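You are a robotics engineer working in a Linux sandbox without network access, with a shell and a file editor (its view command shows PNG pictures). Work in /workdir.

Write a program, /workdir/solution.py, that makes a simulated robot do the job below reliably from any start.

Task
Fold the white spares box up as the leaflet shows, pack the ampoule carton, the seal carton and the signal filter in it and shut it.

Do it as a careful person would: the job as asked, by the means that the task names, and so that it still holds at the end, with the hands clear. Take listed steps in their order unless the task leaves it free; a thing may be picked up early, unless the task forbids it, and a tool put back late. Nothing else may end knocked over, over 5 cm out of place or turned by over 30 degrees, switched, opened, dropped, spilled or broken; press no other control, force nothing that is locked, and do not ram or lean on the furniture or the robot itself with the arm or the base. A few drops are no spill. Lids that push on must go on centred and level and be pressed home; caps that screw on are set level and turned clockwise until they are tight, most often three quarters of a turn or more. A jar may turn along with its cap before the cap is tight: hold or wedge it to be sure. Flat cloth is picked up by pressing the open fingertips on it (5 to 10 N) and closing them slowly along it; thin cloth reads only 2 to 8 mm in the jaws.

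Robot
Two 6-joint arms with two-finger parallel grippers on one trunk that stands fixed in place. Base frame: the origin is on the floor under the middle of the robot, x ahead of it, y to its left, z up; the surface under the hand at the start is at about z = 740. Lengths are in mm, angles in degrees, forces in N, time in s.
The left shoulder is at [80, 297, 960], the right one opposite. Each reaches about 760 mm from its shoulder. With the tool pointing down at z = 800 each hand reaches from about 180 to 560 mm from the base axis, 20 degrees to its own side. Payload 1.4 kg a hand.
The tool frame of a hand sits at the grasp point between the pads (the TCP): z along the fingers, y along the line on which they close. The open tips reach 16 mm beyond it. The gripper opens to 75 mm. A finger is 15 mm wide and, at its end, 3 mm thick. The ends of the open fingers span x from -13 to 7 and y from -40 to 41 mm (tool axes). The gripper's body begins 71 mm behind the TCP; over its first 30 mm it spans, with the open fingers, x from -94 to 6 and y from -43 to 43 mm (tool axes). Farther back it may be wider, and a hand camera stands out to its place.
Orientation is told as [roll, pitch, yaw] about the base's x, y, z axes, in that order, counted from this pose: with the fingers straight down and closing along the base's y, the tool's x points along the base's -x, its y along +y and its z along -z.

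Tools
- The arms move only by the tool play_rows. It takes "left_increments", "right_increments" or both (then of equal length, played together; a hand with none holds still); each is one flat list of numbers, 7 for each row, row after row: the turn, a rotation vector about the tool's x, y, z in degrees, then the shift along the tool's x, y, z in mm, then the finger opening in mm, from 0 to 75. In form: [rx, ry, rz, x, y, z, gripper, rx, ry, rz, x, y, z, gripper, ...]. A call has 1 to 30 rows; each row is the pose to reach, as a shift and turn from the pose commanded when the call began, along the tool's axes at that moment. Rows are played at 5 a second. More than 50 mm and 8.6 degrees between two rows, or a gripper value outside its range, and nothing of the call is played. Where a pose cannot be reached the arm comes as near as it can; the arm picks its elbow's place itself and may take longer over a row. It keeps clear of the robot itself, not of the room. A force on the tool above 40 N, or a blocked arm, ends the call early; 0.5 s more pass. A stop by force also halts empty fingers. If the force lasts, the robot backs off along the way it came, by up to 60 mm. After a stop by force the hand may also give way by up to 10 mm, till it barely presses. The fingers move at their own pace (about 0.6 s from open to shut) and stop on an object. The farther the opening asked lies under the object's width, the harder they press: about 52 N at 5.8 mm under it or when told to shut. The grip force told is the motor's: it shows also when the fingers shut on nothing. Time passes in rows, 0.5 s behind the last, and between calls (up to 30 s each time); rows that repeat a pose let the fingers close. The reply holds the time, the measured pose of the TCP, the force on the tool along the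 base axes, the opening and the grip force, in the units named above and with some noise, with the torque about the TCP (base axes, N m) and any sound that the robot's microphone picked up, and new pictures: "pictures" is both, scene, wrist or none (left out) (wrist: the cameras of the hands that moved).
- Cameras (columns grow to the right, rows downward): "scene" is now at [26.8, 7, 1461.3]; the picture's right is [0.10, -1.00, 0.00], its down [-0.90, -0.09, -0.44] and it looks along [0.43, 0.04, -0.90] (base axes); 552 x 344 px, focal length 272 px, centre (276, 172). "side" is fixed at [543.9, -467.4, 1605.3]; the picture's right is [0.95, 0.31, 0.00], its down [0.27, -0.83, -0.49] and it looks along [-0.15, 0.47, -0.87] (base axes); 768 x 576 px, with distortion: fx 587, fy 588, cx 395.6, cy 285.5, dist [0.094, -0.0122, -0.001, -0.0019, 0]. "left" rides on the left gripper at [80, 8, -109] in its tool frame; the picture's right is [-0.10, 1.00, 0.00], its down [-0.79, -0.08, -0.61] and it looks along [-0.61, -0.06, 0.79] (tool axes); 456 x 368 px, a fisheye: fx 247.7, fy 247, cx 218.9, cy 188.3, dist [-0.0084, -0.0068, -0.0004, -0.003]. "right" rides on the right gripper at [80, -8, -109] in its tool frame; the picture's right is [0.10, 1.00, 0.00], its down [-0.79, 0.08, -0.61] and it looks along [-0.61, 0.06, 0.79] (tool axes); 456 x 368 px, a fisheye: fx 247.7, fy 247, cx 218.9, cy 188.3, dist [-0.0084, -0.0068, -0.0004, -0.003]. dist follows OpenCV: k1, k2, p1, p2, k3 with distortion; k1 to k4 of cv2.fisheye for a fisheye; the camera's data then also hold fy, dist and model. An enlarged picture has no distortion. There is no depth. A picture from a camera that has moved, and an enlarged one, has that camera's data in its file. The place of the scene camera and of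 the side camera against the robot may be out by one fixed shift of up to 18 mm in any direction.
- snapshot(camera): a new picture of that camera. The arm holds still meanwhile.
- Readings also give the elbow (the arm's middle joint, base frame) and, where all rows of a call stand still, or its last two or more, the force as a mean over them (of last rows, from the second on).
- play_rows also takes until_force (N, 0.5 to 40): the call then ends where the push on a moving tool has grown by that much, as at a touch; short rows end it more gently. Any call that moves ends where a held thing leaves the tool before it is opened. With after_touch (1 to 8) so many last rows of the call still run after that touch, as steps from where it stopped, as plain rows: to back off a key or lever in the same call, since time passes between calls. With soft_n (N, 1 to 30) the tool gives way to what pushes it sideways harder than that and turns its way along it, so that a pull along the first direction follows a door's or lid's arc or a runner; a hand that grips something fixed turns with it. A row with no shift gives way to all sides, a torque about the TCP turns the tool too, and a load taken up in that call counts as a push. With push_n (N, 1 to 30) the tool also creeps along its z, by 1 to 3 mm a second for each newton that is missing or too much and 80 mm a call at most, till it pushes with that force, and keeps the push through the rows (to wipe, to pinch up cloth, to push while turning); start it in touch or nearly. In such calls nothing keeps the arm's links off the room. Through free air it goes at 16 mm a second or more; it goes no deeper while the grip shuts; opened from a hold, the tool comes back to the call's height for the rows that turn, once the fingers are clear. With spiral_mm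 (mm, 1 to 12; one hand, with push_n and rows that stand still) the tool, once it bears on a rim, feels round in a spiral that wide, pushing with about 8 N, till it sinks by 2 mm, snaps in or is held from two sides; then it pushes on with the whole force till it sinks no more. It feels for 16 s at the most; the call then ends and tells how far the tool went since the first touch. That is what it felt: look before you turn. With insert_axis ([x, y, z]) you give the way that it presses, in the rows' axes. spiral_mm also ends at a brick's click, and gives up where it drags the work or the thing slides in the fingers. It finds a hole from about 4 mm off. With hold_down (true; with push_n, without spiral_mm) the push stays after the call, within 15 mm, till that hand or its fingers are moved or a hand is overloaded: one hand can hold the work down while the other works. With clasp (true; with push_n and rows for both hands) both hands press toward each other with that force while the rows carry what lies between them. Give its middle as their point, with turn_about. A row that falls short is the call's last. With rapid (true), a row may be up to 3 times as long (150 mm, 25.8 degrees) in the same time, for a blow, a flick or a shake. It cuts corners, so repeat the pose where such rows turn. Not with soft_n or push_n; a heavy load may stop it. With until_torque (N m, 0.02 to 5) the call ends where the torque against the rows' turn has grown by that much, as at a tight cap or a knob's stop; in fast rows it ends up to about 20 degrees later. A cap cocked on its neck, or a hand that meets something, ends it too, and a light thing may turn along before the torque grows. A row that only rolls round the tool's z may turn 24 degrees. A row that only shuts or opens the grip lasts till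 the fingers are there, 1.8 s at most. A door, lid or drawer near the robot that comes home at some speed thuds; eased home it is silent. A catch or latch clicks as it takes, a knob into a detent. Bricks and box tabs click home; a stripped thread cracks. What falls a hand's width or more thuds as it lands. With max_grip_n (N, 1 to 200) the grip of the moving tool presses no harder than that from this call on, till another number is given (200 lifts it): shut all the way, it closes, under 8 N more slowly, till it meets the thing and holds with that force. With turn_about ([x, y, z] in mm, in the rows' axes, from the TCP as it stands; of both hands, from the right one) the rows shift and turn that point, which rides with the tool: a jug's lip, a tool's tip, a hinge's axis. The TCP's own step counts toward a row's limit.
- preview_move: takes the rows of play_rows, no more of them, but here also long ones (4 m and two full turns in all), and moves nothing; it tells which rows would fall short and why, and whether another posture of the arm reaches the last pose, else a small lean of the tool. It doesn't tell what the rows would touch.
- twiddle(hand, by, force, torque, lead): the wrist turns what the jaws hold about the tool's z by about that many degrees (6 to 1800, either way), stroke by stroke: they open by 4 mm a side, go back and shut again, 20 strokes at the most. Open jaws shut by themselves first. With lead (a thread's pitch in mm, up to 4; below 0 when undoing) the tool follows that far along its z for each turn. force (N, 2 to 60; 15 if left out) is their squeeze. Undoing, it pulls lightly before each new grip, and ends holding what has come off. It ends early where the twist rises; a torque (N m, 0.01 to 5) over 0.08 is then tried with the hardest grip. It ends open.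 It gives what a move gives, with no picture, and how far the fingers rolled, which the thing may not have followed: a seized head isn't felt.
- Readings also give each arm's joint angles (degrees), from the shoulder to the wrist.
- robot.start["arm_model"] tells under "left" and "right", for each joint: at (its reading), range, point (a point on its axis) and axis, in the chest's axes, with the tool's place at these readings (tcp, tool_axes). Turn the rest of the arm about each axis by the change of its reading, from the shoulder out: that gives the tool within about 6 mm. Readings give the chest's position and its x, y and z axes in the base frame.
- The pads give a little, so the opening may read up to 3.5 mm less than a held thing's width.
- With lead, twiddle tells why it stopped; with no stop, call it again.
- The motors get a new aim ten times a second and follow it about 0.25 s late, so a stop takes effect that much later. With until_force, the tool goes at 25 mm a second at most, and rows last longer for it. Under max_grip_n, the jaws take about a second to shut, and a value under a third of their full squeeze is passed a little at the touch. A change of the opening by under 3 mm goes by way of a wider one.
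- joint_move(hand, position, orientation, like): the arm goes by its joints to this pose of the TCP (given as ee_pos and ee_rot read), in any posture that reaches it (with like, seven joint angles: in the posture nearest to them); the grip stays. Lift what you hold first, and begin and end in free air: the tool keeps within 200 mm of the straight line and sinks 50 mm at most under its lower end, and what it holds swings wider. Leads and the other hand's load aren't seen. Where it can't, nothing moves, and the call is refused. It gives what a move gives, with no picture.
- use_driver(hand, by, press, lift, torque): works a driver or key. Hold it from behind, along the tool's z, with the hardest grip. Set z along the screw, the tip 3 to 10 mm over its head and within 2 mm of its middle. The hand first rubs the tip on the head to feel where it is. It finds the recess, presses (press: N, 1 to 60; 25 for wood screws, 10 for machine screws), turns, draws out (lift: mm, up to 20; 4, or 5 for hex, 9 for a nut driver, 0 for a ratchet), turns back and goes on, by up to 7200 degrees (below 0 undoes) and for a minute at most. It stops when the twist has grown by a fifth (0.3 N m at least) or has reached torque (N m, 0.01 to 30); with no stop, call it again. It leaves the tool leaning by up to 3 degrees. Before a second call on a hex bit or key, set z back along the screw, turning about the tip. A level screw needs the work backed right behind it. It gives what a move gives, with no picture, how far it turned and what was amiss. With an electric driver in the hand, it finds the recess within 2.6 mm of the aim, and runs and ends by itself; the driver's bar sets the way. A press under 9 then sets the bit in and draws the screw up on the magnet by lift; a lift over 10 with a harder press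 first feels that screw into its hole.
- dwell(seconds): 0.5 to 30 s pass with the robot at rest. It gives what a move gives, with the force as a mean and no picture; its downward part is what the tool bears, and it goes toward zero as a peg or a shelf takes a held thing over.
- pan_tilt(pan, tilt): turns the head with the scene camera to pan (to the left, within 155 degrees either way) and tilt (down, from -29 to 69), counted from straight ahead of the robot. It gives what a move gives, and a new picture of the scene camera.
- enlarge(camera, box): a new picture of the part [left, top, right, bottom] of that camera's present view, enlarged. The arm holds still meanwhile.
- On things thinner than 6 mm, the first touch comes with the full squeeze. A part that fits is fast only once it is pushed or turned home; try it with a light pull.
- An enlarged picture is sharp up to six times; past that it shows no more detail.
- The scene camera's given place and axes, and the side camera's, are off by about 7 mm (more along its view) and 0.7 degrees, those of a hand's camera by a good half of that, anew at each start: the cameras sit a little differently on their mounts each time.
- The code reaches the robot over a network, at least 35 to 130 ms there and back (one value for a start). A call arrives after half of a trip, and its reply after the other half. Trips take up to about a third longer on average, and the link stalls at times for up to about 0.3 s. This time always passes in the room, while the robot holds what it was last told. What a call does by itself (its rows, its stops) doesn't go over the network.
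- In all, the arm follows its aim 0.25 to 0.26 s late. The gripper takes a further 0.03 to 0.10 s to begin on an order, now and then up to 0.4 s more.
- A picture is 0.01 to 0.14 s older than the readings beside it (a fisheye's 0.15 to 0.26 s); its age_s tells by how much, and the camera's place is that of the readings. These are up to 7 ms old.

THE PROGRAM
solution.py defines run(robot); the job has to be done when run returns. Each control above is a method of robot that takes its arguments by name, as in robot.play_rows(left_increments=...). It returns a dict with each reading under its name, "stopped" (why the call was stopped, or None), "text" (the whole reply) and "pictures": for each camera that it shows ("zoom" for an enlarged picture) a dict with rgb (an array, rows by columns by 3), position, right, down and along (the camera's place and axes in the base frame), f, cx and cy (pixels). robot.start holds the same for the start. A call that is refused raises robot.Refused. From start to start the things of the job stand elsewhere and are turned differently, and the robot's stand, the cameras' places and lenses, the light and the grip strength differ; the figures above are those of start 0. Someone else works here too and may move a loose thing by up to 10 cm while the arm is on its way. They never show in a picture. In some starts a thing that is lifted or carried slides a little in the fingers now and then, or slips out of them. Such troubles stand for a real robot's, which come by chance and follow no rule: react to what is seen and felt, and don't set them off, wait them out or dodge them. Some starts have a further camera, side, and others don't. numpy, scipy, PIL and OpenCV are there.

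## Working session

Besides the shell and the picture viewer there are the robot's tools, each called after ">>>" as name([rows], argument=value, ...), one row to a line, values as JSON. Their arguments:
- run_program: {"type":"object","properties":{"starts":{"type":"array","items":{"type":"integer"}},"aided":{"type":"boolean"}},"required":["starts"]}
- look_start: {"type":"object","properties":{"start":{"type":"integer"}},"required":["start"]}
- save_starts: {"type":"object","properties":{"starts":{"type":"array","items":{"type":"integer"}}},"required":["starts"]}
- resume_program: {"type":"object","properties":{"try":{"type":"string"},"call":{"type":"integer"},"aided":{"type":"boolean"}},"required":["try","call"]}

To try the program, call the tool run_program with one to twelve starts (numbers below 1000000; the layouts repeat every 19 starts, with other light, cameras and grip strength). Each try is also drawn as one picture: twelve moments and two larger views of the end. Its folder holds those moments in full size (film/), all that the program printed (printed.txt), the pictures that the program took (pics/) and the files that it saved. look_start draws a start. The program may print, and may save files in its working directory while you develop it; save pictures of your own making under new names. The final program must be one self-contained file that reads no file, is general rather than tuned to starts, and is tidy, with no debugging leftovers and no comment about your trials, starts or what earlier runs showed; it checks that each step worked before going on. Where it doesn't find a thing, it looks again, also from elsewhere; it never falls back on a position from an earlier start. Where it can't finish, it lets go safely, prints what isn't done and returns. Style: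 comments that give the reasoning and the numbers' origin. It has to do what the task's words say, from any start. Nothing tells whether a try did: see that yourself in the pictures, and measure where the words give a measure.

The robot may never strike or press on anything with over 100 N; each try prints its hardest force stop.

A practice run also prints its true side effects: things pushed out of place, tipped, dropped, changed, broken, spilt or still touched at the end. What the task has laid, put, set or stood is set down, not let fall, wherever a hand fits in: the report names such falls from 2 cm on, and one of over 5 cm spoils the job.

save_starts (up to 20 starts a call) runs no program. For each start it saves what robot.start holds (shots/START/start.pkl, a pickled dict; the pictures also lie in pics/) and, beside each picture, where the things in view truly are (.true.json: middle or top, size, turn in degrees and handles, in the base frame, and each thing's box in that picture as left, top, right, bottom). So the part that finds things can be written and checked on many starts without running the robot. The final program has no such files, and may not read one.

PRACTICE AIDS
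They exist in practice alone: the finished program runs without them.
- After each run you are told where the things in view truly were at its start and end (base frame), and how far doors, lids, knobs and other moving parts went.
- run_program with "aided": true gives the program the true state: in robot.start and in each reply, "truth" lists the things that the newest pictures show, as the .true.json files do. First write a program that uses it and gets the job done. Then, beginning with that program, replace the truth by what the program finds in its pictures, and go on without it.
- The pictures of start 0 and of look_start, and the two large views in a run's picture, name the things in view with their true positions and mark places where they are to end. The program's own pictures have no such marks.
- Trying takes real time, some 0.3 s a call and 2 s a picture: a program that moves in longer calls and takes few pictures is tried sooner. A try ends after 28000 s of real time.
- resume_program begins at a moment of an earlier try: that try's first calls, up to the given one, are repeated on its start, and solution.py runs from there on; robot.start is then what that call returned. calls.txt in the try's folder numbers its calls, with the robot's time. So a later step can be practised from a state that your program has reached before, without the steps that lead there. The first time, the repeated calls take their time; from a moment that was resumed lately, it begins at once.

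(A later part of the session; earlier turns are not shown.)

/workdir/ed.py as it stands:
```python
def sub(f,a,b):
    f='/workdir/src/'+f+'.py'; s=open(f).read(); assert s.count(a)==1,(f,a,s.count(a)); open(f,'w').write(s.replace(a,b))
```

```bash
cd /workdir; ls; grep -E "TROUBLE|leant on|other arm|robot's body|FAILED" runs/076_start*/log.txt | head -40; for s in 101 104 105 111 116; do grep END runs/076_start$s/log.txt | cut -c1-300; done
```

```text
e1.py
ed.py
exp.py
exp_ear.py
exp_pinch.py
fin
geo.py
l2
l3
l4
lc
ld.py
lg
lg2
lib.py
lt
lv
mk
mont.py
old
pics
rect.py
rg.py
ri.py
runs
rv.py
sheet.py
shots
sm
solution.py
src
st.py
start0
summ.py
sv.py
sv2.py
t.py
t10.py
t11.py
t2.py
t3.py
t5.py
t6.py
t7.py
t8.py
t8b.py
t9.py
t_a.py
t_b.py
t_cal.py
t_e1.py
t_e2.py
t_e3.py
t_e4.py
t_fl.py
t_pv.py
t_pv2.py
t_pv3.py
t_pv4.py
t_pv5.py
t_ramp.py
t_rb.py
t_sl.py
t_sv.py
t_tidy.py
t_w.py
t_w2.py
t_w3.py
t_w4.py
t_w5.py
t_w6.py
t_w7.py
t_w8.py
t_wig.py
t_wrap.py
runs/076_start100/log.txt:TROUBLE the box is not where it was thought to be fe-=90 fe+=90 be-=98 be+=98 fw=90 top=80 iw=99 bw=91 lid=65 w+=93 fl=59 | 358 -62 741 y1 t0
runs/076_start95/log.txt:TROUBLE the left hand was stopped on its way s-=90 s+=90 fe-=90 fe+=90 be-=91 be+=92 fw=88 top=94 iw=58 | 364 52 741 y179 t0
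END t1465 fe-=90 fe+=90 fw=90 top=80 iw=99 fl=86 | 354 -77 741 y0 t0
END t1509 fe-=90 fw=90 top=80 iw=99 fl=86 | 371 -76 741 y0 t0
END t1377 fe-=90 fw=90 top=80 iw=99 fl=86 | 370 -58 741 y0 t0
END t1278 fe-=90 fw=90 top=80 iw=99 fl=87 | 363 -62 741 y-1 t0
END t1408 fe-=90 fe+=90 fw=90 top=81 iw=98 fl=86 | 364 -65 741 y0 t0
```

```bash
cd /workdir; for s in 95 99; do grep -E "seal carton" runs/076_start$s/log.txt | tail -4 | cut -c1-250; done; wc -l src/*
```

```text
grip seal carton l t1242 [  45.6 -307.3    3.9] F [-0.  -0.4  1.4] g 40.6 29.3 s-=89 s+=90 fe-=90 fe+=90 be-=94 be+=94 fw=90 top=80 iw=99 bw=38 fl=58 | 405 61 741 y171 t0
down seal carton l t1253 [-28.5 -27.9   6. ] F [-3.5  0.7 -0.1] g 40.6 29.6 s-=89 s+=90 fe-=90 fe+=90 be-=94 be+=94 fw=90 top=80 iw=99 bw=38 | 405 61 741 y171 t0
  item seal carton [439.5  96.5] 172.0 t1256 ('TRUE', [434.0, 89.0, 753.0], 171.0, 0)
  item seal carton [436.2  99. ] 168.0 t1292 ('TRUE', [434.0, 89.0, 753.0], 171.0, 0)
grip seal carton r t1178 [ -33.5 -366.1    2.5] F [-0.1  0.1 -0.1] g 40.7 26.1 s-=90 s+=89 fe-=90 fe+=90 be-=93 fw=90 top=80 iw=99 w-=92 fl=58 | 397 -70 741 y8 t0
down seal carton r t1189 [24.1 36.4  4.4] F [-0.3 -1.4  0.2] g 40.7 26.2 s-=90 s+=89 fe-=90 fe+=90 be-=93 be+=93 fw=90 top=80 iw=99 bw=37 | 397 -70 741 y8 t0
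  item seal carton [424.8 -33.5] 7.0 t1193 ('TRUE', [411.0, -35.0, 753.0], -172.0, 0)
  item seal carton [421.2 -38.2] 10.0 t1230 ('TRUE', [411.0, -35.0, 753.0], -172.0, 0)
     1 src/ORDER
   359 src/arm.py
   140 src/box.py
    92 src/dev.py
   203 src/find.py
   192 src/fold.py
   222 src/job.py
    70 src/kin.py
   297 src/move.py
   269 src/see.py
   510 src/steps.py
  2355 total
```

```bash
cd /workdir; ls runs/076_start101; grep -n -B6 -A10 TROUBLE runs/076_start100/log.txt | cut -c1-220; echo ------; grep -n -B6 -A10 TROUBLE runs/076_start95/log.txt | cut -c1-220; for s in 101 104 105 111 116; do cat runs/076_start$s/printed.txt | tail -2; done
```

```text
calls.txt
film
film.png
fit001.jpg
fit002.jpg
fit003.jpg
fit004.jpg
fit005.jpg
fit006.jpg
fit007.jpg
fit008.jpg
fit009.jpg
fit010.jpg
fit011.jpg
fit012.jpg
fit013.jpg
fit014.jpg
fit015.jpg
fit016.jpg
fit017.jpg
fit018.jpg
fit019.jpg
fit020.jpg
fit021.jpg
fit022.jpg
fit023.jpg
fit024.jpg
fit025.jpg
fit026.jpg
fit027.jpg
fit028.jpg
fit029.jpg
fit030.jpg
fit031.jpg
fit032.jpg
fit033.jpg
fit034.jpg
fit035.jpg
fit036.jpg
fit037.jpg
fit038.jpg
fit039.jpg
fit040.jpg
fit041.jpg
fit042.jpg
fit043.jpg
fit044.jpg
fit045.jpg
fit046.jpg
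fit047.jpg
fit048.jpg
fit049.jpg
fit050.jpg
fit051.jpg
fit052.jpg
fit053.jpg
fit054.jpg
fit055.jpg
fit056.jpg
fit057.jpg
fit058.jpg
log.txt
mark_end.pkl
mark_fold_lid.pkl
mark_pack.pkl
mark_prepare.pkl
mark_raise_back.pkl
mark_raise_sides.pkl
mark_roll_front.pkl
mark_shut.pkl
mark_turn_ears_in.pkl
pics
printed.txt
solution.py
views.pkl
207-move_box right ['side+', -20, 1] room 15
208-  look47 90/144 94/210 540/603 [418.2 -70.8  -0.1] y8.9 fw=91 top=83 iw=99 bw=37 fl=59 s-=89 fe-=94 be-=91 w-=90 s+=89 fe+=93 be+=92 w+=94   TRUE s+=89 fe-=90 fe+=90 be+=91 fw=90 top=80 iw=99 bw=38 w+=93 fl=59 | 405 
209-  look48 128/178 150/298 537/603 [371.6 -71.6  -0.8] y0.1 fw=91 top=83 iw=99 bw=37 fl=59 s-=89 fe-=93 be-=92 w-=90 s+=91 fe+=93 be+=92 w+=94   TRUE s+=91 fe-=90 fe+=90 be+=91 fw=90 top=80 iw=99 bw=38 w-=92 w+=93 fl=5
210-  look49 41/190 23/104 615/713 [373.2 -67.1   1.2] y0.1 fw=90 top=83 iw=99 bw=34 lid=1 fl=78 s-=87 fe-=93 be-=93 w-=91 s+=94 fe+=92 be+=92 w+=93   TRUE s-=90 s+=91 fe-=90 fe+=90 be-=92 be+=91 fw=90 top=80 iw=99 bw=38
211-clamped l t1231 [-3.1 24.  31. ] F [-4.6  3.6  2.5] g 75.0 0.1 fe-=90 fe+=90 be-=98 be+=98 fw=90 top=80 iw=99 bw=91 lid=65 w+=93 fl=59 | 358 -62 741 y1 t0
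212-  look50 91/184 28/97 182/332 [372.7 -76.2   0.1] y0.8 fw=90 top=83 iw=99 bw=90 lid=63 fl=77 s-=86 fe-=94 be-=93 w-=90 s+=94 fe+=92 be+=92 w+=93   TRUE fe-=90 fe+=90 be-=98 be+=98 fw=90 top=80 iw=99 bw=91 lid=65 w+=9
213:TROUBLE the box is not where it was thought to be fe-=90 fe+=90 be-=98 be+=98 fw=90 top=80 iw=99 bw=91 lid=65 w+=93 fl=59 | 358 -62 741 y1 t0
214-  look51 545/612 [373.4 -69.   -0.2] y0.4 fw=92 top=82 iw=99 bw=43 lid=42 fl=57 s-=86 fe-=94 be-=94 w-=90 s+=94 fe+=92 be+=93 w+=93   TRUE fe-=90 fw=90 top=80 iw=99 | 359 -64 741 y1 t0
215-  look52 62/178 19/59 560/630 [372.  -62.7   1.5] y0.5 fw=91 top=82 iw=98 bw=46 lid=39 fl=58 s-=87 fe-=94 be-=95 w-=89 s+=94 fe+=92 be+=93 w+=95   TRUE s-=90 s+=91 fe-=90 fe+=90 be-=95 be+=94 fw=90 top=80 iw=99 bw=49
216-clamped l t1295 [-1.1 22.6 33.3] F [-3.9  1.9  2. ] g 75.0 0.1 fe-=90 fe+=90 be-=97 be+=97 fw=90 top=80 iw=99 bw=91 lid=64 w+=93 fl=59 | 358 -57 741 y1 t0
217-  look53 115/168 41/95 209/268 [371.7 -58.1   1.1] y0.2 fw=91 top=82 iw=98 bw=89 lid=66 fl=58 s-=87 fe-=94 be-=95 w-=90 s+=94 fe+=92 be+=93 w+=96   TRUE fe-=90 fe+=90 be-=96 be+=96 fw=90 top=80 iw=99 bw=91 lid=64 w+=
218-swing r t1304 [  1.2 -83.4 102.2] F [-0.8 -0.2  1.1] g 72.8 0.0 fe-=90 fe+=90 be-=95 be+=94 fw=90 top=80 iw=99 bw=90 lid=66 w+=93 fl=59 | 358 -57 741 y1 t0
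219-swing r t1305 [  0.1 -76.5  92.6] F [-0.4 -1.   2. ] g 72.8 0.0 fe-=90 fe+=90 be-=95 be+=94 fw=90 top=80 iw=99 bw=89 lid=67 w+=93 fl=72 | 358 -57 741 y1 t0
220-swing r t1306 [ -0.9 -65.   86. ] F [-0.8 -1.4  2.5] g 72.8 0.0 fe-=90 fe+=90 be-=95 be+=94 fw=90 top=80 iw=99 bw=87 lid=69 w+=93 fl=96 | 357 -57 741 y0 t0
221-swing r t1307 [ -2.1 -60.7  84.8] F [  1.3 -15.7   0.1] g 73.1 1.5 fe-=90 fe+=90 be-=95 be+=94 fw=90 top=80 iw=99 bw=91 lid=65 w+=93 fl=109 | 356 -56 741 y0 t0
222-tuck 82 low 17 clamp 75 lead 0.0 r t1308 [ -2.3 -60.2  81.1] F [ -1.  -14.    2.5] g 68.8 0.0 fe-=90 fe+=90 be-=97 be+=97 fw=90 top=80 iw=99 bw=91 lid=67 w+=93 fl=112 | 356 -56 741 y0 t0
223-tuck 76 low 16 clamp 73 lead 0.0 r t1309 [ -2.1 -60.   74. ] F [  0.6 -13.2   0.6] g 62.6 0.1 fe-=90 fe+=90 be-=99 be+=99 fw=90 top=80 iw=99 bw=91 lid=69 w+=93 fl=116 | 356 -56 741 y0 t0
------
150-off l t749 [  21.5 -161.3    5.4] F [-0.9 -1.1 -0.9] g 0.0 40.5 s-=83 s+=88 fe-=89 fe+=87 be-=91 be+=92 fw=2 top=2 iw=2 bw=2 | 363 55 747 y179 t3
151-  look34 131/238 148/161 389/430 [364.2  61.8  -0.2] y178.9 fw=11 s-=83 fe-=90 be-=90 s+=87 fe+=89 be+=92   TRUE s-=83 s+=88 fe-=89 fe+=87 be-=91 be+=92 fw=8 top=4 iw=3 | 363 53 741 y179 t0
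152-rolled l t768 [ 22.6 -45.1  33.1] F [ 2.4 -1.1  6.4] g 38.1 0.5 s-=91 s+=91 fe-=94 fe+=94 be-=91 be+=92 fw=91 top=99 iw=21 | 363 52 741 y179 t0
153-last l t769 [ 22.4 -53.8  22. ] F [ 2.1 -2.9  6.5] g 32.5 1.7 s-=91 s+=91 fe-=93 fe+=93 be-=91 be+=92 fw=91 top=99 iw=44 | 363 52 741 y179 t0
154-lift l t772 [ 19.5 -74.9  26.1] F [-1.2  0.3  8.8] g 16.9 24.3 s-=91 s+=91 fe-=90 fe+=90 be-=91 be+=92 fw=89 top=96 iw=63 | 363 52 741 y179 t0
155-    > play_rows left hand out of reach, approached as far as the arm can: row 1 (row 1: the arm can't take that pose from this posture; short by 0.0 mm and 4.0 degrees)
156:TROUBLE the left hand was stopped on its way s-=90 s+=90 fe-=90 fe+=90 be-=91 be+=92 fw=88 top=94 iw=58 | 364 52 741 y179 t0
157-  resync left [-1.3  0.4 16. ]
158-  look35 584/640 [363.   56.   -0.6] y179.2 fw=58 top=28 iw=56 s-=83 fe-=88 be-=91 s+=87 fe+=90 be+=93   TRUE fe+=89 fw=50 top=55 iw=34 | 363 45 741 y179 t0
159-  look36 69/165 149/154 583/641 [362.7  55.1  -0.2] y179.1 fw=57 top=29 iw=55 s-=83 fe-=88 be-=91 s+=87 fe+=90 be+=93   TRUE s-=83 s+=88 fe-=88 fe+=89 be-=91 be+=92 fw=50 top=55 iw=34 | 363 45 741 y179 t0
160-  look37 49/147 156/218 445/503 [363.3  55.3  -0.3] y179.2 fw=56 top=29 iw=55 s-=83 fe-=87 be-=91 s+=87 fe+=89 be+=93   TRUE s-=83 s+=88 fe-=88 fe+=89 be-=91 be+=92 fw=50 top=55 iw=34 | 363 45 741 y179 t0
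161-rolled l t821 [ 21.8 -46.1  26.3] F [ 2.4 -0.3  3.2] g 38.0 1.4 s-=90 s+=90 fe-=89 fe+=89 be-=91 be+=92 fw=85 top=76 iw=58 | 363 45 741 y179 t0
162-last l t823 [ 20.7 -53.3  14.5] F [ 0.8 -1.3  4.5] g 32.1 2.3 s-=90 s+=90 fe-=91 fe+=91 be-=91 be+=92 fw=90 top=92 iw=60 | 363 45 741 y179 t0
163-lift l t826 [ 18.2 -76.9  18.7] F [-2.6  0.7  3.6] g 11.0 22.8 s-=88 s+=88 fe-=90 fe+=90 be-=91 be+=92 fw=90 top=70 iw=106 | 363 45 741 y179 t0
164-full l t827 [ 21.2 -78.   18.1] F [ 0.9 -1.2  3.8] g 8.4 51.6 s-=88 s+=88 fe-=90 fe+=90 be-=91 be+=92 fw=90 top=71 iw=110 | 363 45 741 y179 t0
165-    > play_rows heard: click, click
166-sunk 14 l t830 [ 20.1 -77.5  17.5] F [-0.7 -6.3 12.1] g 12.1 51.9 s-=89 s+=89 fe-=90 fe+=90 be-=91 be+=92 fw=91 top=80 iw=100 | 363 45 741 y179 t0
```

```bash
cd /workdir; cat fin; cat mk; cat src/steps.py
```

```text
#!/usr/bin/env python3
# builds the clean program: ./fin [out]
import sys,re,os
os.chdir('/workdir')
src=''.join(open('src/%s.py'%n).read() for n in open('src/ORDER').read().split() if n!='dev')
src=''.join(l for l in src.splitlines(True) if not l.rstrip().endswith('# DEV'))
compile(src,'solution.py','exec'); open(sys.argv[1] if len(sys.argv)>1 else 'solution.py','w').write(src); print(src.count('\n'),'lines')
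#!/usr/bin/env python3
# usage: mk [file.py...] [RUNNUMBER[/START]:mark[:stage]] [LAST=stage] [QUIET=1] [KEEP=1]
import sys,glob,base64,pickle,os
os.chdir('/workdir')
fs=[a for a in sys.argv[1:] if a.endswith('.py')]; res=[]; opt=dict(LAST='',QUIET='',KEEP='')
for a in sys.argv[1:]:
    if '=' in a: k,v=a.split('='); opt[k]=v
    elif ':' in a:
        n,m,*stg=a.split(':'); n,_,st=n.partition('/'); d=glob.glob('runs/%03d_start%s'%(int(n),st or '*'))[0]; b=open(d+'/mark_%s.pkl'%m,'rb').read()
        res.append((stg[0] if stg else m,base64.b64encode(b).decode())); print('try',d,'call',pickle.loads(b)['n'])
src=''.join(open(f).read() for f in ['src/%s.py'%n for n in open('src/ORDER').read().split()]+fs)+'RESUME = %r\n'%res+''.join('%s = %r\n'%kv for kv in opt.items())
compile(src,'solution.py','exec'); open('solution.py','w').write(src)


# ---------------------------------------------------------------- the leaflet's steps
def across(box, v, h, tilt, gap, finger=0, push=(0, 0), u=0):
    """A hand that closes along v, its camera toward the robot and its wrist tilted toward the lid's end of the box.

    At (v, h) is the fingertip on the lid's side (finger=1) or that on the front's (-1); push is along v and upward.
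    """
    R = tool_axes(box.R @ [0, -sin(tilt), -cos(tilt)], -box.flip * box.R[:, 0])
    return touching(box(box.flip * u, v, h), R, gap, [0, box.flip * finger * gap / 2, 16], box.R @ [0, *push])


def ear_pose(box, arm, name, angle, height, gap):
    """The hand on an ear; at 90 degrees its camera is toward the robot.

    It holds the ear 43 mm out and by its upper edge only, or the finger's broad side would jam between ear and side.
    """
    su, sv = np.sign(PANELS[name][1])
    p = box.copy(**{name: angle}).point(name, su * 141, sv * 121)
    p[2] = TABLE + height
    pose = Pose(p, rv(UP * su * sv * (angle - 90)) @ tool_axes(-UP, -box.flip * box.R[:, 0]), gap)
    # The wrist's roll may not reach to where the swing begins. There the jaws stay a little open and one finger pushes.
    short = arm.overroll(pose, 4) * (angle < 90)
    return pose.rolled(-short).but(gap=max(gap, 10 + abs(short) if abs(short) > 4 else 0))


def lid_grip(box, name, angle, lift=0, gap=0, lean=1):
    """The pads 17 mm deep on a wing or the flap of the raised lid, with that panel at this angle.

    The hand leans in the panel's plane. On a wing it comes over the outer corner, so that the finger's thick part stays
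    off the lid till 157 degrees. On the flap it points away from the robot, or the wrist could not follow the swing.
    While the near wing is flat the hand would meet the robot's platform, unless it lifts the lid by some degrees.
    """
    su, lift = np.sign(PANELS[name][1][0]), lift * np.interp(angle, [0, 45], [1, 0])
    u, v, slant, camera = (su * 128.5, 245.5, -28 * su, -su) if su else (-10 * box.flip, 305, 40 * box.flip, -box.flip)
    bent = box.copy(back=box.angle['back'] + 0.6 * lift, lid=box.angle['lid'] + 0.4 * lift, **{name: angle})
    R = bent.frames()[0][NAMES.index(name)]
    return touching(bent.point(name, u, v), tool_axes(R @ [sin(lean * slant), -cos(lean * slant), 0], camera * R[:, 0]), gap)


class Job(Creaser):
    @property
    def hands(self):
        """The arm at the front wall's end of the box, and that at the lid's."""
        return self.rig.arms[::-self.box.flip]

    def prepare(self):
        self.survey()
        for arm in self.rig.arms:
            self.calibrate(arm)
        self.clear_table()

    def raise_sides(self):
        """First the side that is easier to reach: it is then the handle to move the box by.

        They must rest upright: on a side that leans out the ears stick up, and the inner wall cannot pass them.
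        81 degrees will do in the end, as folding the ears draws a side up by some more.
        """
        poses = partial(self.crease_poses, self.box)
        for side in sorted(SIDES, key=lambda side: -self.roomiest(poses, self.crease_options(side))[1]):
            self.attempt(partial(self.crease, side, 88, 81), lambda: self.box.angle[side] > 81, {side: (0, 110)})

    # -- ears
    def fold_ear(self, arm, name, hold):
        """Take an ear between the pads and swing it to 158 degrees. Held there, it sets so that it rests at about 90."""
        rig, now = self.rig, self.box.angle[name]
        pose = partial(ear_pose, self.box.copy(**{PANELS[name][0]: 88}), arm, name)     # the pads draw the side upright
        rig.must(arm, *[ear_pose(self.box, arm, name, now, height, 55 if now < 45 else 40) for height in (95, 72, 50)])
        rig.must(arm, *[pose(angle, 50, 0) for angle in np.linspace(now, 158, 24)], spin=42)
        hand(self, name, arm)  # DEV
        held = arm.gap > 1.1        # card between the pads reads 2 mm
        rig.call('dwell', seconds=hold if held else 0.5)
        rig.must(arm, *[pose(angle, 50, 0) for angle in np.arange(150, 85, -8)],
                 *[pose(86, height, 30) for height in (50, 50, 110)], spin=42)
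        if not held:
            raise Trouble('the ear was missed')
        self.box.angle[name] = 90

    def fold_ears(self, end, least):
        """One hand holds the box down by its other end. An ear counts as in only if the hand's camera has seen it so."""
        names = [end + ' ear-', end + ' ear+'][::self.box.flip]
        arm, holder = self.hands[::1 if end == 'front' else -1]
        loose = {name: (-51, 120 if self.box.angle[name] > 20 else 20) for name in names if self.box.angle[name] < least}

        def holding(box):
            if end == 'front':
                return across(box, 170, CARD, 15, 0, push=(0, -15))
            return across(box, *((-78, 51) if box.angle['front'] > 70 else (-155, CARD)), -25, 0, push=(0, -15))

        def action():
            self.arrange(lambda box: [(holder, holding(box))] + [(arm, ear_pose(box, arm, name, *stage, 30)) for name in loose
                                                                 for stage in ((0, 95), (90, 50), (158, 50))], at_home=True)
            self.park(arm)
            self.press(holder, holding(self.box))
            for name in list(loose):
                self.fly(arm, ear_pose(self.box, arm, name, self.box.angle[name], 95, 55))
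                self.look(arm, {name: loose[name]})
                if self.box.angle[name] < least:
                    loose[name] = -51, 120
                    self.fold_ear(arm, name, 5 if end == 'front' else 10)
                    self.look(arm, {name: loose[name]})
                if self.box.angle[name] >= least:
                    del loose[name]
            self.park(arm)
            self.release(holder)

        self.attempt(action, lambda: not loose, loose, tries=5)

    def turn_ears_in(self):
        self.fold_ears('front', 74)
        self.fold_ears('back', 84)      # with less, the back wall rides on the ears' lower edges and jams

    # -- the double front wall
    @staticmethod
    def side_grip(box, tip, gap):
        """The hand on the near side, with the box tipped up by this angle about the far side's foot."""
        turn, foot = rv(tip * box.flip * box.R[:, 1]), box(101.5 * box.flip, 0, 0)
        return Pose(foot + turn @ (box(-103 * box.flip, -20, 36) - foot), turn @ tool_axes(-UP, box.R[:, 1]), gap)

    def get_under(self, helper, arm, pose):
        """One hand tips the box up by a side, so that the other's fingertip gets under a panel that lies flat."""
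        rig, grip = self.rig, partial(self.side_grip, self.box)
        self.fly(helper, grip(0, 40).raised(50))
        rig.must(helper, grip(0, 40), grip(0, 0))
        rig.must(helper, grip(16, 0), grip(16, 0))
        hand(self, 'lifted', helper)  # DEV
        rig.must(arm, pose, pose)
        hand(self, 'under', arm)  # DEV
        rig.must(helper, grip(3, 0), grip(3, 40), grip(0, 40).raised(70))
        hand(self, 'off', arm)  # DEV

    @staticmethod
    def rolling(box):
        """The way of one fingertip: up behind the front wall, over the inner wall and down with it.

        The other finger follows on the outside of the front wall and keeps it up. The pushes are what a crease takes.
        """
        arc = [(-81.5 - 80 * cos(t), 80 * sin(t), -35, gap, (push * sin(t), push * cos(t)))
               for t, gap, push in ((14, 0, 0), (30, 0, 3), (45, 0, 3), (60, 0, 3), (75, 75, 3))]
        over = [(-81, 85, -35, 75, (4, 0)), (-62, 77, -32, 75, (4, -3)), (-47, 61, -28, 60, (2, -5)), (-43, 44, -24, 45, (0, -6)),
                (-48, 28, -8, 38, (0, -5)), (-53, 14, 10, 32, (0, -3))]
        if box.angle['inner'] > 25:     # it has been rolled before and is curled: the following finger has to set it up
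            arc = [(-125, 60, -50, 60, (0, 0))]
            over[:3] = (-100, 68, -50, 60, (0, 0)), (-46, 68, -50, 60, (6, 0)), (-44, 58, -38, 52, (4, -4))
        return [across(box, v, h, tilt, gap, 1 + 3 / max(gap, 3), push, -20) for v, h, tilt, gap, push in arc + over]

    def latch(self, arm):
        """The two tabs stand on the base, short of their slots. Rolling the pinched wall lifts them over and sinks them."""
        rig, box, heard = self.rig, self.box, self.rig.clicks

        def pinch(tilt, width, gap, press=2):
            pose = across(box, -83 + width / 2, 33, tilt, gap, u=-20)
            return touching(pose.p + pose.R @ TIP, pose.R, gap, [0, 0, -2], -press * UP)

        for _ in range(3):
            rig.must(arm, pinch(10, 20, 0), pinch(10, 20, 0), spin=15, max_grip_n=25)
            rig.must(arm, pinch(2, 14, 0), pinch(-4, 10, 0), pinch(-4, 10, 0), spin=15)
            hand(self, 'lift', arm)  # DEV
            if arm.gap < 6:     # less than two walls
                raise Trouble('the inner wall got away')
            rig.must(arm, pinch(0, 10, 0), pinch(0, 10, 0), spin=15, max_grip_n=200)
            for _ in range(2):
                if arm.gap > 9.6:       # wider than two walls with the ears between: take a new bite
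                    rig.must(arm, *[pinch(tilt, 10, arm.gap + 4) for tilt in (0, 5)],
                             *[pinch(tilt, 10, 0) for tilt in (5, 5, 5, -2, -2)], spin=15)
            hand(self, 'full', arm)  # DEV
            for tilt in (5, 10, 14, 17, 19):
                rig.must(arm, pinch(tilt, 10, 0, 12), spin=15)
                if rig.clicks >= heard + 2:
                    break
            hand(self, 'sunk %d' % tilt, arm)  # DEV
            rig.must(arm, *[pinch(0, 10, 22)] * 3, spin=15)
            if rig.clicks >= heard + 2:
                break
        rig.must(arm, across(box, -76, 80, 0, 22, u=-20))

    def roll_front(self):
        rig, (arm, helper), heard = self.rig, self.hands, self.rig.clicks

        def holding(box):
            return across(box, 46, CARD, 40, 0, push=(0, -20), u=-25)

        def wedge(box, v, h):
            """Off a steeper finger the wall would slide, and take the box along."""
            return across(box, v, h, -50, 0, u=-20)

        def action():
            self.arrange(lambda box: [(helper, self.side_grip(box, tip, 40)) for tip in (0, 16)] + [(helper, holding(box))]
                         + [(arm, pose) for pose in [wedge(box, -205, 10)] + self.rolling(box)[-6::5]], at_home=True)
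            self.park(helper)
            self.fly(arm, wedge(self.box, -205, 40))
            self.look(arm, loose)
            if self.box.angle['inner'] <= 25:
                rig.must(arm, wedge(self.box, -205, 10))
                self.get_under(helper, arm, wedge(self.box, -160, 8))
            self.press(helper, holding(self.box))
            self.look(arm, loose or {'front': (0, 30)})
            if self.box.angle['front'] < 3.5:
                raise Trouble('the fingertip did not get under the front wall')
            *path, down, last = self.rolling(self.box)
            loose.update(front=(0, 100), top=(0, 30, 30), inner=(0, 60, 60))
            self.box = self.box.copy(front=50, top=30, inner=60)        # about as it springs back unless it latches
            for pose in path:
                rig.must(arm, pose, speed=60)
            rig.must(arm, down, down, speed=60)
            for more in (6, 12):        # the ears may have to be wedged aside
                hand(self, 'rolled', arm, down.at)  # DEV
                if arm.point(down.at)[2] < TABLE + 34:
                    break
                rig.must(arm, *[down.but(push=down.push - more * UP)] * 3)
            rig.must(arm, last, speed=60)
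            hand(self, 'last', arm, last.at)  # DEV
            self.latch(arm)
            self.release(helper)
            if rig.clicks == heard:
                raise Trouble('the tabs did not click home')
            self.watch(helper, self.box(0, -30, 0))
            self.box = self.box.copy(front=90, top=82, inner=98)
            self.look(arm, {'front': (0, 100)})

        loose = {}
        self.attempt(action, lambda: rig.clicks > heard and self.box.angle['front'] > 84, loose, tries=5)
        self.box = self.box.copy(top=82, inner=98)

    # -- the back wall
    @staticmethod
    def pushing_up(box):
        """A fingertip lifts the lid, runs down under it and pushes the back wall up, against its crease (0.3 N m) and friction.

        Lifted by its end, the lid's own crease bears four fifths of that moment, and a push along the lid would buckle it.
        So the fingertip creeps outward as it lifts, and takes a third of the load off before it runs down. It has to stay
        above 60 degrees for that, or the flap would catch on the gripper's body, 43 mm out at 87 mm from the tip.
        """
        way = [(angle, 219 + angle / 15) for angle in range(10, 75, 8)] + [(64, 223), (63, 180), (63, 130), (62, 80)]
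        path = [across(box, 82 + reach * cos(angle), reach * sin(angle), 58, 0, u=min(0.7 * angle - 37, 0),
                       push=np.array([-sin(angle), cos(angle)]) * 4 * angle / reach) for angle, reach in way]
        for angle in (60, 75, 90):
            force, drag = 300 * sin(angle) / 33, 0.5 * (angle < 90)
            push = force * (-sin(angle) - drag * cos(angle)), force * (cos(angle) - drag * sin(angle))
            path.append(across(box, 84 + 33 * cos(angle) / sin(angle), 28 + angle / 18, 58, 0, push=push))
        return path

    def raise_back(self):
        rig, (holder, arm) = self.rig, self.hands

        def holding(box):
            return across(box, 10, CARD, -25, 0, push=(0, -20))

        def wedge(box, v, h):
            """As flat as lets the gripper's body pass over an item that lies there."""
            return across(box, v, h, 58, 0, u=-40)

        def action():
            self.arrange(lambda box: [(holder, self.side_grip(box, tip, 40)) for tip in (0, 16)] + [(holder, holding(box))]
< truncated lines 274-278 >
....must(arm, wedge(self.box, 345, 15))
            if self.box.point('flap', 0, 322)[2] < TABLE + 35:
                self.get_under(holder, arm, wedge(self.box, 297, 14))
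            else:
                rig.must(arm, wedge(self.box, 297, 14))
            self.press(holder, holding(self.box))
            hand(self, 'held', arm)  # DEV
            loose.update(back=(0, 60), lid=(-6, 12))
            self.look(arm, {'back': (0, 30), 'lid': (-4, 12)})
            box = self.box
            if box.point('flap', 0, 322)[2] < TABLE + 15:
                raise Trouble('the fingertip did not get under the lid')
            path = self.pushing_up(box)
            for pose in path:
                rig.must(arm, pose, speed=70)
                hand(self, 'way', arm)  # DEV
            rig.call('dwell', seconds=10)
            rig.must(arm, *[pose.but(push=pose.push / 3) for pose in path[-2:-4:-1]], across(box, 290, 40, 58, 0), speed=70)
            self.release(holder)
            self.box = box.copy(back=43, lid=0)
            self.look(holder, loose)

        loose = {}
        self.fold_ears('back', 82)
        self.attempt(action, lambda: self.box.angle['back'] > 33, loose)

    # -- the lid's wings and flap
    def fold_in(self, name, rest, turned):
        """Swing a wing or the flap over and hold it for 15 s: then it keeps two thirds of what exceeds 15 degrees.

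        The hand lags by 3 degrees and goes 2 more to be sure. `turned` is the box's turn that suits the wrist best.
        """
        rig, (holder, arm) = self.rig, self.hands
        loose, over = {'back': (25, 60), 'lid': (-6, 12), name: (-12, 120)}, 20 + 1.5 * rest

        def holding(box):
            return across(box, -22, CARD, -25, 0, push=(0, -20), u=40)      # as far from the other wrist as the walls let it

        def taking(box, lift, short):
            """The open hand, so far short of the panel as it rests, as steep as the lid is to be and up to 20 degrees askew."""
            there, steep = lid_grip(box, name, box.angle[name]), lid_grip(box, name, box.angle[name], lift, lean=name == 'flap')
            pose = touching(there.p + there.R @ TIP, steep.R, 55, [0, 0, 16 + short])
            return pose.rolled(-np.clip(arm.overroll(pose, 8), -20, 20))

        def poses(box, lift):
            yield from [(holder, holding(box)), (arm, taking(box, lift, 0)), (arm, taking(box, lift, 70))]
            for angle in np.linspace(over, box.angle[name], 6):
                yield arm, lid_grip(box, name, angle, lift), holding(box)

        def action():
            nonlocal over
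            lift, = self.arrange(poses, [(0,), (12,), (24,), (32,)], turned=turned)
            log('fold_in', name, 'lift', lift, 'room %.0f' % self.roomiest(partial(poses, self.box), [(lift,)])[1])  # DEV
            self.park(arm)
            self.press(holder, holding(self.box))
            self.fly(arm, taking(self.box, lift, 70))
            self.look(arm, loose if self.box.angle[name] > 20 else loose | {name: (-12, 20)})
            box, now = self.box, self.box.angle[name]
            grip = partial(lid_grip, box, name, lift=lift)
            rig.must(arm, *[taking(box, lift, short) for short in (45, 25, 20)], speed=80)
            rig.settle(arm)
            rig.must(arm, taking(box, lift, 0), *[grip(now, gap=gap) for gap in (18, 18, 0, 0)], speed=60)
            hand(self, 'grip ' + name, arm)  # DEV
            if arm.gap < 1.1:       # card between the pads reads 2 mm
                raise Trouble('the %s was missed' % name)
            angles = np.linspace(now, over, 28)
            if rig.go(arm, *map(grip, angles), laden=True):
                hand(self, 'over %d' % over, arm)  # DEV
                rig.call('dwell', seconds=15)
            # Also after a stop the hand goes back the way it came, as the other arm is near.
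            reached = min(angles, key=lambda angle: np.linalg.norm(to_rv(grip(angle).R.T @ arm.R)))
            sprung = np.clip((reached - 20) / 1.5, now, rest)
            rig.must(arm, *map(grip, np.linspace(reached, sprung, 12)))
            opened = grip(sprung, gap=45)
            rig.must(arm, opened, opened, opened.but(p=opened.p - 60 * opened.R[:, 2]))
            self.box = box.copy(**{name: sprung})
            self.look(arm, loose)
            over += np.clip(1.5 * (sprung - self.box.angle[name]), 0, 5)
            self.park(arm)
            self.release(holder)

        self.attempt(action, lambda: self.box.angle[name] > rest - 4, loose, tries=5)

    def fold_lid(self):
        """The wings first, as the flap would hang over them. The wrist can follow them with the lid turned toward its shoulder."""
        for name in ['wing+', 'wing-'][::self.box.flip]:
            self.fold_in(name, 92, 15)
        self.fold_in('flap', 58, 0)

    # -- packing
    def place_for(self, box, name):
        """The cartons lie side by side and the filter across their ends, clear of wings and flap and with room for the fingers."""
        u, v, turn = {'ampoule carton': (24, -28, 0), 'seal carton': (24, 33, 0), 'signal filter': (-58, 0, 90)}[name]
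        return Item(name, box(box.flip * u, 4 + box.flip * v, CARD + ITEM_HEIGHT / 2), box.yaw + turn)

    def places_inside(self, name):
        """An item's own place and the free ones near it, if need be at the cost of the places of those still to come."""
        own, taken = self.place_for(self.box, name), self.others(name)
        kept = [self.place_for(self.box, item.name).outline(8) for item in self.items.values()
                if item.name != name and not self.packed(item)]
        places = [Item(name, own.p + self.box.R @ [du, dv, 0], own.yaw + turn) for du, dv in grid((110, 10), (84, 6)) for turn in (0, 90)]
        places = [place for place in places if self.packed(place, 20)
                  and (abs(self.box.local(place.outline(18))[:, :2] - [0, 2]) < [96, 75]).all()
                  and all(apart(place.outline(7), thing) > 0 for thing in taken)]
        if not places:
            raise Trouble('there is no room left for the %s' % name)
        places = [place for place in places if all(apart(place.outline(), thing) > 0 for thing in kept)] or places
        return sorted(places, key=lambda place: np.linalg.norm(place.p - own.p) + place.yaw - own.yaw)

    def pack(self):
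        arms = {name: self.rig.arms[int(self.items[name].p[1] < self.box.o[1])] for name in ITEMS}
        arranged = []

        def poses(box, *turns):
            return [(arms[name], self.grip_of(self.place_for(box, name), turned).raised(60)) for name, turned in zip(ITEMS, turns)]

        self.attempt(lambda: arranged.append(self.arrange(poses, list(product((1, -1), repeat=3)))), lambda: arranged)
        for _ in range(2):      # the second round finds them all in their places, unless one has been shifted
            for name in ITEMS:
                self.locate(name)
                self.bring(name, partial(self.places_inside, name), partial(self.packed, clear=13))
        self.items = {}     # from now on they go where the box goes

    # -- shutting
    def shut(self):
        """One hand takes the back wall and the lid's rear end between its fingers, the other tucks the flap in."""
        rig, (arm, clamp) = self.rig, self.hands

        def behind(box, v, tilt, push=0, press=0):
            """The lower fingertip on the back wall; the upper one bends the lid over as the hand stands up."""
            pose = across(box, v, 36, tilt, 75, 1, (-push, -press))
            return pose.but(at=(box(0, v - 75 * cos(tilt), 36) - pose.p) @ pose.R)       # where the two fingers' forces meet

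        def before(box, v, push=0):
            return across(box, v, 35, -65, 0, push=(push, 0))

        def tucking(box, v, h, span, push=(0, 0)):
            """The upper fingertip on the flap. The other is lower by the span, and 20 mm farther out."""
            return across(box, v, h, -np.degrees(np.arctan2(span, 20)), np.hypot(span, 20), 1, push)

        def tucked(box, h, span, push=18):
            """The same with the flap pushed in: the lower fingertip has met the front wall, which takes a third of the push."""
            pose = tucking(box, -63, h, span, (push, -1))
            return pose.but(at=pose.at * [1, 0.33, 1])

        def on_lid(box, h, push=0):
            return across(box, -60, h, -35, 0, push=(0, -push))

        def height(which, finger):
            return which.point([0, self.box.flip * finger * which.gap / 2, 16])[2] - TABLE

        def opening():
            return 180 - self.box.angle['back'] - self.box.angle['lid']

        def tuck():
            self.arrange(lambda box: [(clamp, behind(box, 280, 60)), (clamp, behind(box, 83, 20, 15, 7)), (arm, before(box, -140)),
                                      (arm, tucked(box, 87, 72)), (arm, tucked(box, 52, 30)), (arm, on_lid(box, 51, 10))], at_home=True)
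            self.park(clamp)
            self.fly(arm, before(self.box, -150 + min(0, self.box.local(self.box.edges())[:, 1].min() + 83)))
            self.look(arm, loose)
            box = self.box
            self.fly(clamp, behind(box, max(box.local(box.edges())[:, 1].max() + 70, 160), 60))
            rig.together({clamp: behind(box, min(260, box.local(clamp.goal.p)[1]), 60), arm: before(box, -84)}, 100)
            rig.must(clamp, behind(box, min(200, box.local(clamp.goal.p)[1]), 60), speed=80)
            for v, tilt, push, press in ((130, 60, 2, 0), (100, 60, 5, 1), (83, 58, 10, 2), (83, 44, 8, 4)):
                rig.together({clamp: behind(box, v, tilt, push, press), arm: before(box, -83, push)}, 50)
            rig.insist({clamp: behind(box, 83, 36, 2, 4), arm: before(box, -83, 2)})
            hand(self, 'clamped', clamp, clamp.goal.at)  # DEV
            rig.must(arm, before(box, -140))
            self.box = box.copy(back=90, lid=66)
            self.look(arm, {'lid': (46, 90)})
            box = self.box
            _, v, h = box.local(box.point('flap', 0, 283))
            span = min(h - 43, 72)
            rig.must(arm, tucking(box, -135, h + 10, span), tucking(box, v - 35, h + 5, span), speed=80)
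            rig.settle(arm)
            # The finger swings the flap in, 28 mm from its crease. A push of over 3 N downward would drag the lid down too early.
            arc = [tucking(box, v - 30 * cos(t), h - 28 * sin(t), span, (push * sin(t), -push * cos(t)))
                   for t, push in ((30, 0), (50, 2.5), (70, 6))]
            for pose in *arc, tucked(box, h - 28, span):
                rig.together({clamp: behind(box, 83, 36, pose.push @ box.R[:, 1], 4), arm: pose}, 30)
                hand(self, 'swing', arm, [0, box.flip * arm.gap / 2, 16])  # DEV
            # Now both lower fingertips stick on their walls. The upper ones go down in step, till the flap's end is 10 mm inside.
            lead = 0
            for h in np.arange(52, height(arm, 1) - 3, 6)[::-1]:
                tilt = min(11 + np.degrees(np.arcsin((h + 26 - 49.5) / 153)), 36)       # the lid is open by this tilt less 11 degrees
                span = np.clip(h - height(arm, -1), 25, 72)
                rig.together({clamp: behind(box, 83, tilt - lead, 18, 8), arm: tucked(box, h, span)}, 30)
                lead = np.clip(lead + (height(clamp, -1) - 36 - 75 * sin(tilt)) / 1.2, 0, 8)        # a degree is 1.2 mm
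                hand(self, 'tuck %d low %.0f clamp %.0f lead %.1f' % (h, height(arm, -1), height(clamp, -1), lead), arm, [0, box.flip * arm.gap / 2, 16])  # DEV
            rig.together({clamp: behind(box, 83, 19 - lead, 3, 8), arm: tucked(box, 52, span, 3)}, 30)
            arm.trim = np.zeros(3)
            rig.must(arm, tucking(box, -100, 75, span), tucking(box, -140, 58, 38))
            # If the flap has come down over the wall's outer edge, pressing the lid would straighten it for good.
            self.box = box.copy(lid=86, flap=90)
            self.look(arm, {'lid': (64, 96), 'flap': (12, 116)})
            _, v, h = self.box.local(np.array([self.box.point('flap', 0, along) for along in (322.3, 283)])).T
            if v[0] < -92 and np.interp(-83, v, h) > 45:
                raise Trouble('the flap did not go in')
            rig.must(arm, tucking(box, -125, 120, 38), on_lid(box, 110))
            hand(self, 'off', arm)  # DEV

        def action():
            clamped = opening() > 20 or heights[-1] > 57        # else the flap is in, and the lid has only sprung up a little
            if clamped:
                tuck()
            else:
                self.fly(arm, on_lid(self.box, 110))
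            box = self.box
            rig.must(arm, on_lid(box, 75), on_lid(box, 66, 2), speed=60)
            rig.insist({arm: on_lid(box, 51.5, 3)})
            hand(self, 'pressed', arm)  # DEV
            heights.append(height(arm, 0))
            if heights[-1] > 57:
                raise Trouble('the lid did not go down')
            rig.call('dwell', seconds=15)       # the creases set
            if clamped:
                clamp.trim = np.zeros(3)
                drawn = clamp.goal.but(p=clamp.goal.p - 25 * clamp.goal.R[:, 2])
                rig.must(clamp, drawn.raised(0), drawn.raised(80))
            arm.trim = np.zeros(3)
            rig.must(arm, on_lid(box, 56), on_lid(box, 90), speed=30)
            rig.must(arm, before(box, -170).raised(60))
            self.watch(clamp, box(0, 0, 0))
            rig.call('dwell', seconds=5)
            self.box = box.copy(back=88, lid=93, flap=86)
            self.look(arm, loose)
            # The rim of the open box has much the same edges as the shut lid, but then the things in it show.
            view = self.scene_view(self.box(0, 0, 20), 300)
            if any(find_item(view, name, self.around) for name in ITEMS):
                self.box = self.box.copy(back=55, lid=55, flap=60)
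                self.look(arm, loose | {'lid': (8, 75)})

        # It is shut if the fingertip has felt the lid at the walls' height, and the lid is seen to have stayed down.
        loose, heights = {'back': (28, 91), 'lid': (-4, 96), 'flap': (2, 92)}, [np.inf]
        self.attempt(action, lambda: heights[-1] < 57 and opening() < 6, loose, tries=5)


def run(robot):
    job = Job(robot)
    steps = [('finding things', job.prepare), ('the sides', job.raise_sides), ('the ears', job.turn_ears_in),
             ('the front wall', job.roll_front), ('the back wall', job.raise_back), ('the wings and the flap', job.fold_lid),
             ('packing', job.pack), ('shutting', job.shut)]
    for k, (_, step) in enumerate(steps):
        try:
            step()
        except Exception as trouble:        # also a fit that has nothing to go by: the hands must let go in any case
            print('Not done: %s (%s).' % (', '.join(what for what, _ in steps[k:]), trouble))
            break
    else:
        print('The box is folded, packed and shut.')
    job.stand_clear()
```

```bash
cd /workdir; ./fin old/clean_now.py; cat t_tidy.py; python3 -m pyflakes old/clean_now.py 2>&1 | head; grep -n -i -E "truth|DEV|debug|trial|start [0-9]|run [0-9]|log\(|hand\(|open\(|pickle|print\(" old/clean_now.py
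```

```text
2219 lines
from ed import sub
sub('job', "misses = arm.calibrate(sightings)", "arm.calibrate(sightings)")
sub('job', "log('cal', arm.name, len(sightings), misses, 't%.0f'", "log('cal', arm.name, len(sightings), 't%.0f'")
sub('arm', """        result = least_squares(misses, self.error, loss='soft_l1', f_scale=2, x_scale=UNKNOWN, ftol=1e-3)
        self.error = result.x
""", """        self.error = least_squares(misses, self.error, loss='soft_l1', f_scale=2, x_scale=UNKNOWN, ftol=1e-3).x
""")
sub('arm', "        return np.sqrt(np.mean(result.fun[len(UNKNOWN):].reshape(-1, 6) ** 2, 1))\n", "")
sub('job', "_, error = fit(views, box,", "fit(views, box,")
sub('job', "seen(box, views, error)", "seen(box, views)")
sub('job', "information, _ = fit(", "information = fit(")
sub('dev', "def seen(b, views, error):", "def seen(b, views):")
sub('dev', " + ('?' if error[k] > 2 else '')", "")
sub('see', ", and the standard error of each crease.", ".")
sub('see', """    error = np.zeros(len(sigma))
    error[free] = np.sqrt(np.diag(np.linalg.inv(H[np.ix_(free, free)] + prior)))
    return H[:6, :6], dict(zip(NAMES, error[-len(NAMES):]))
""", "    return H[:6, :6]\n")
python3.13: No module named pyflakes
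227:        self.level = np.log(blue + 0.1 * np.percentile(blue, 90) + 1).astype(np.float32)
449:    def scores(trial, panels, moves):
452:            _, P, _, n, _ = visible_edges(view, trial, panels)
454:            if len(P):      # an edge that should show and does not counts against the trial
471:        table = np.array([scores(found.copy(**trial), panels, moves) - 0.04 * sum(abs(trial[name] - box.angle[name]) for name in names)
472:                          for trial in angles])
847:    r, g, b = np.log(view.rgb.astype(np.float32) + 4).transpose(2, 0, 1)
1238:        def by_hand(arm, places):
1249:        if not (by_scene(known) or any(by_hand(self.rig.arms[int(y < 0)], [(np.clip(x - 40, 230, 380), abs(y))]) for x, y, _ in known)
1251:                or any(by_hand(arm, places) for places in (corner, [(230, 430), (350, 360), (230, 230), (350, 180), (230, 40)])
2215:            print('Not done: %s (%s).' % (', '.join(what for what, _ in steps[k:]), trouble))
2218:        print('The box is folded, packed and shut.')
```

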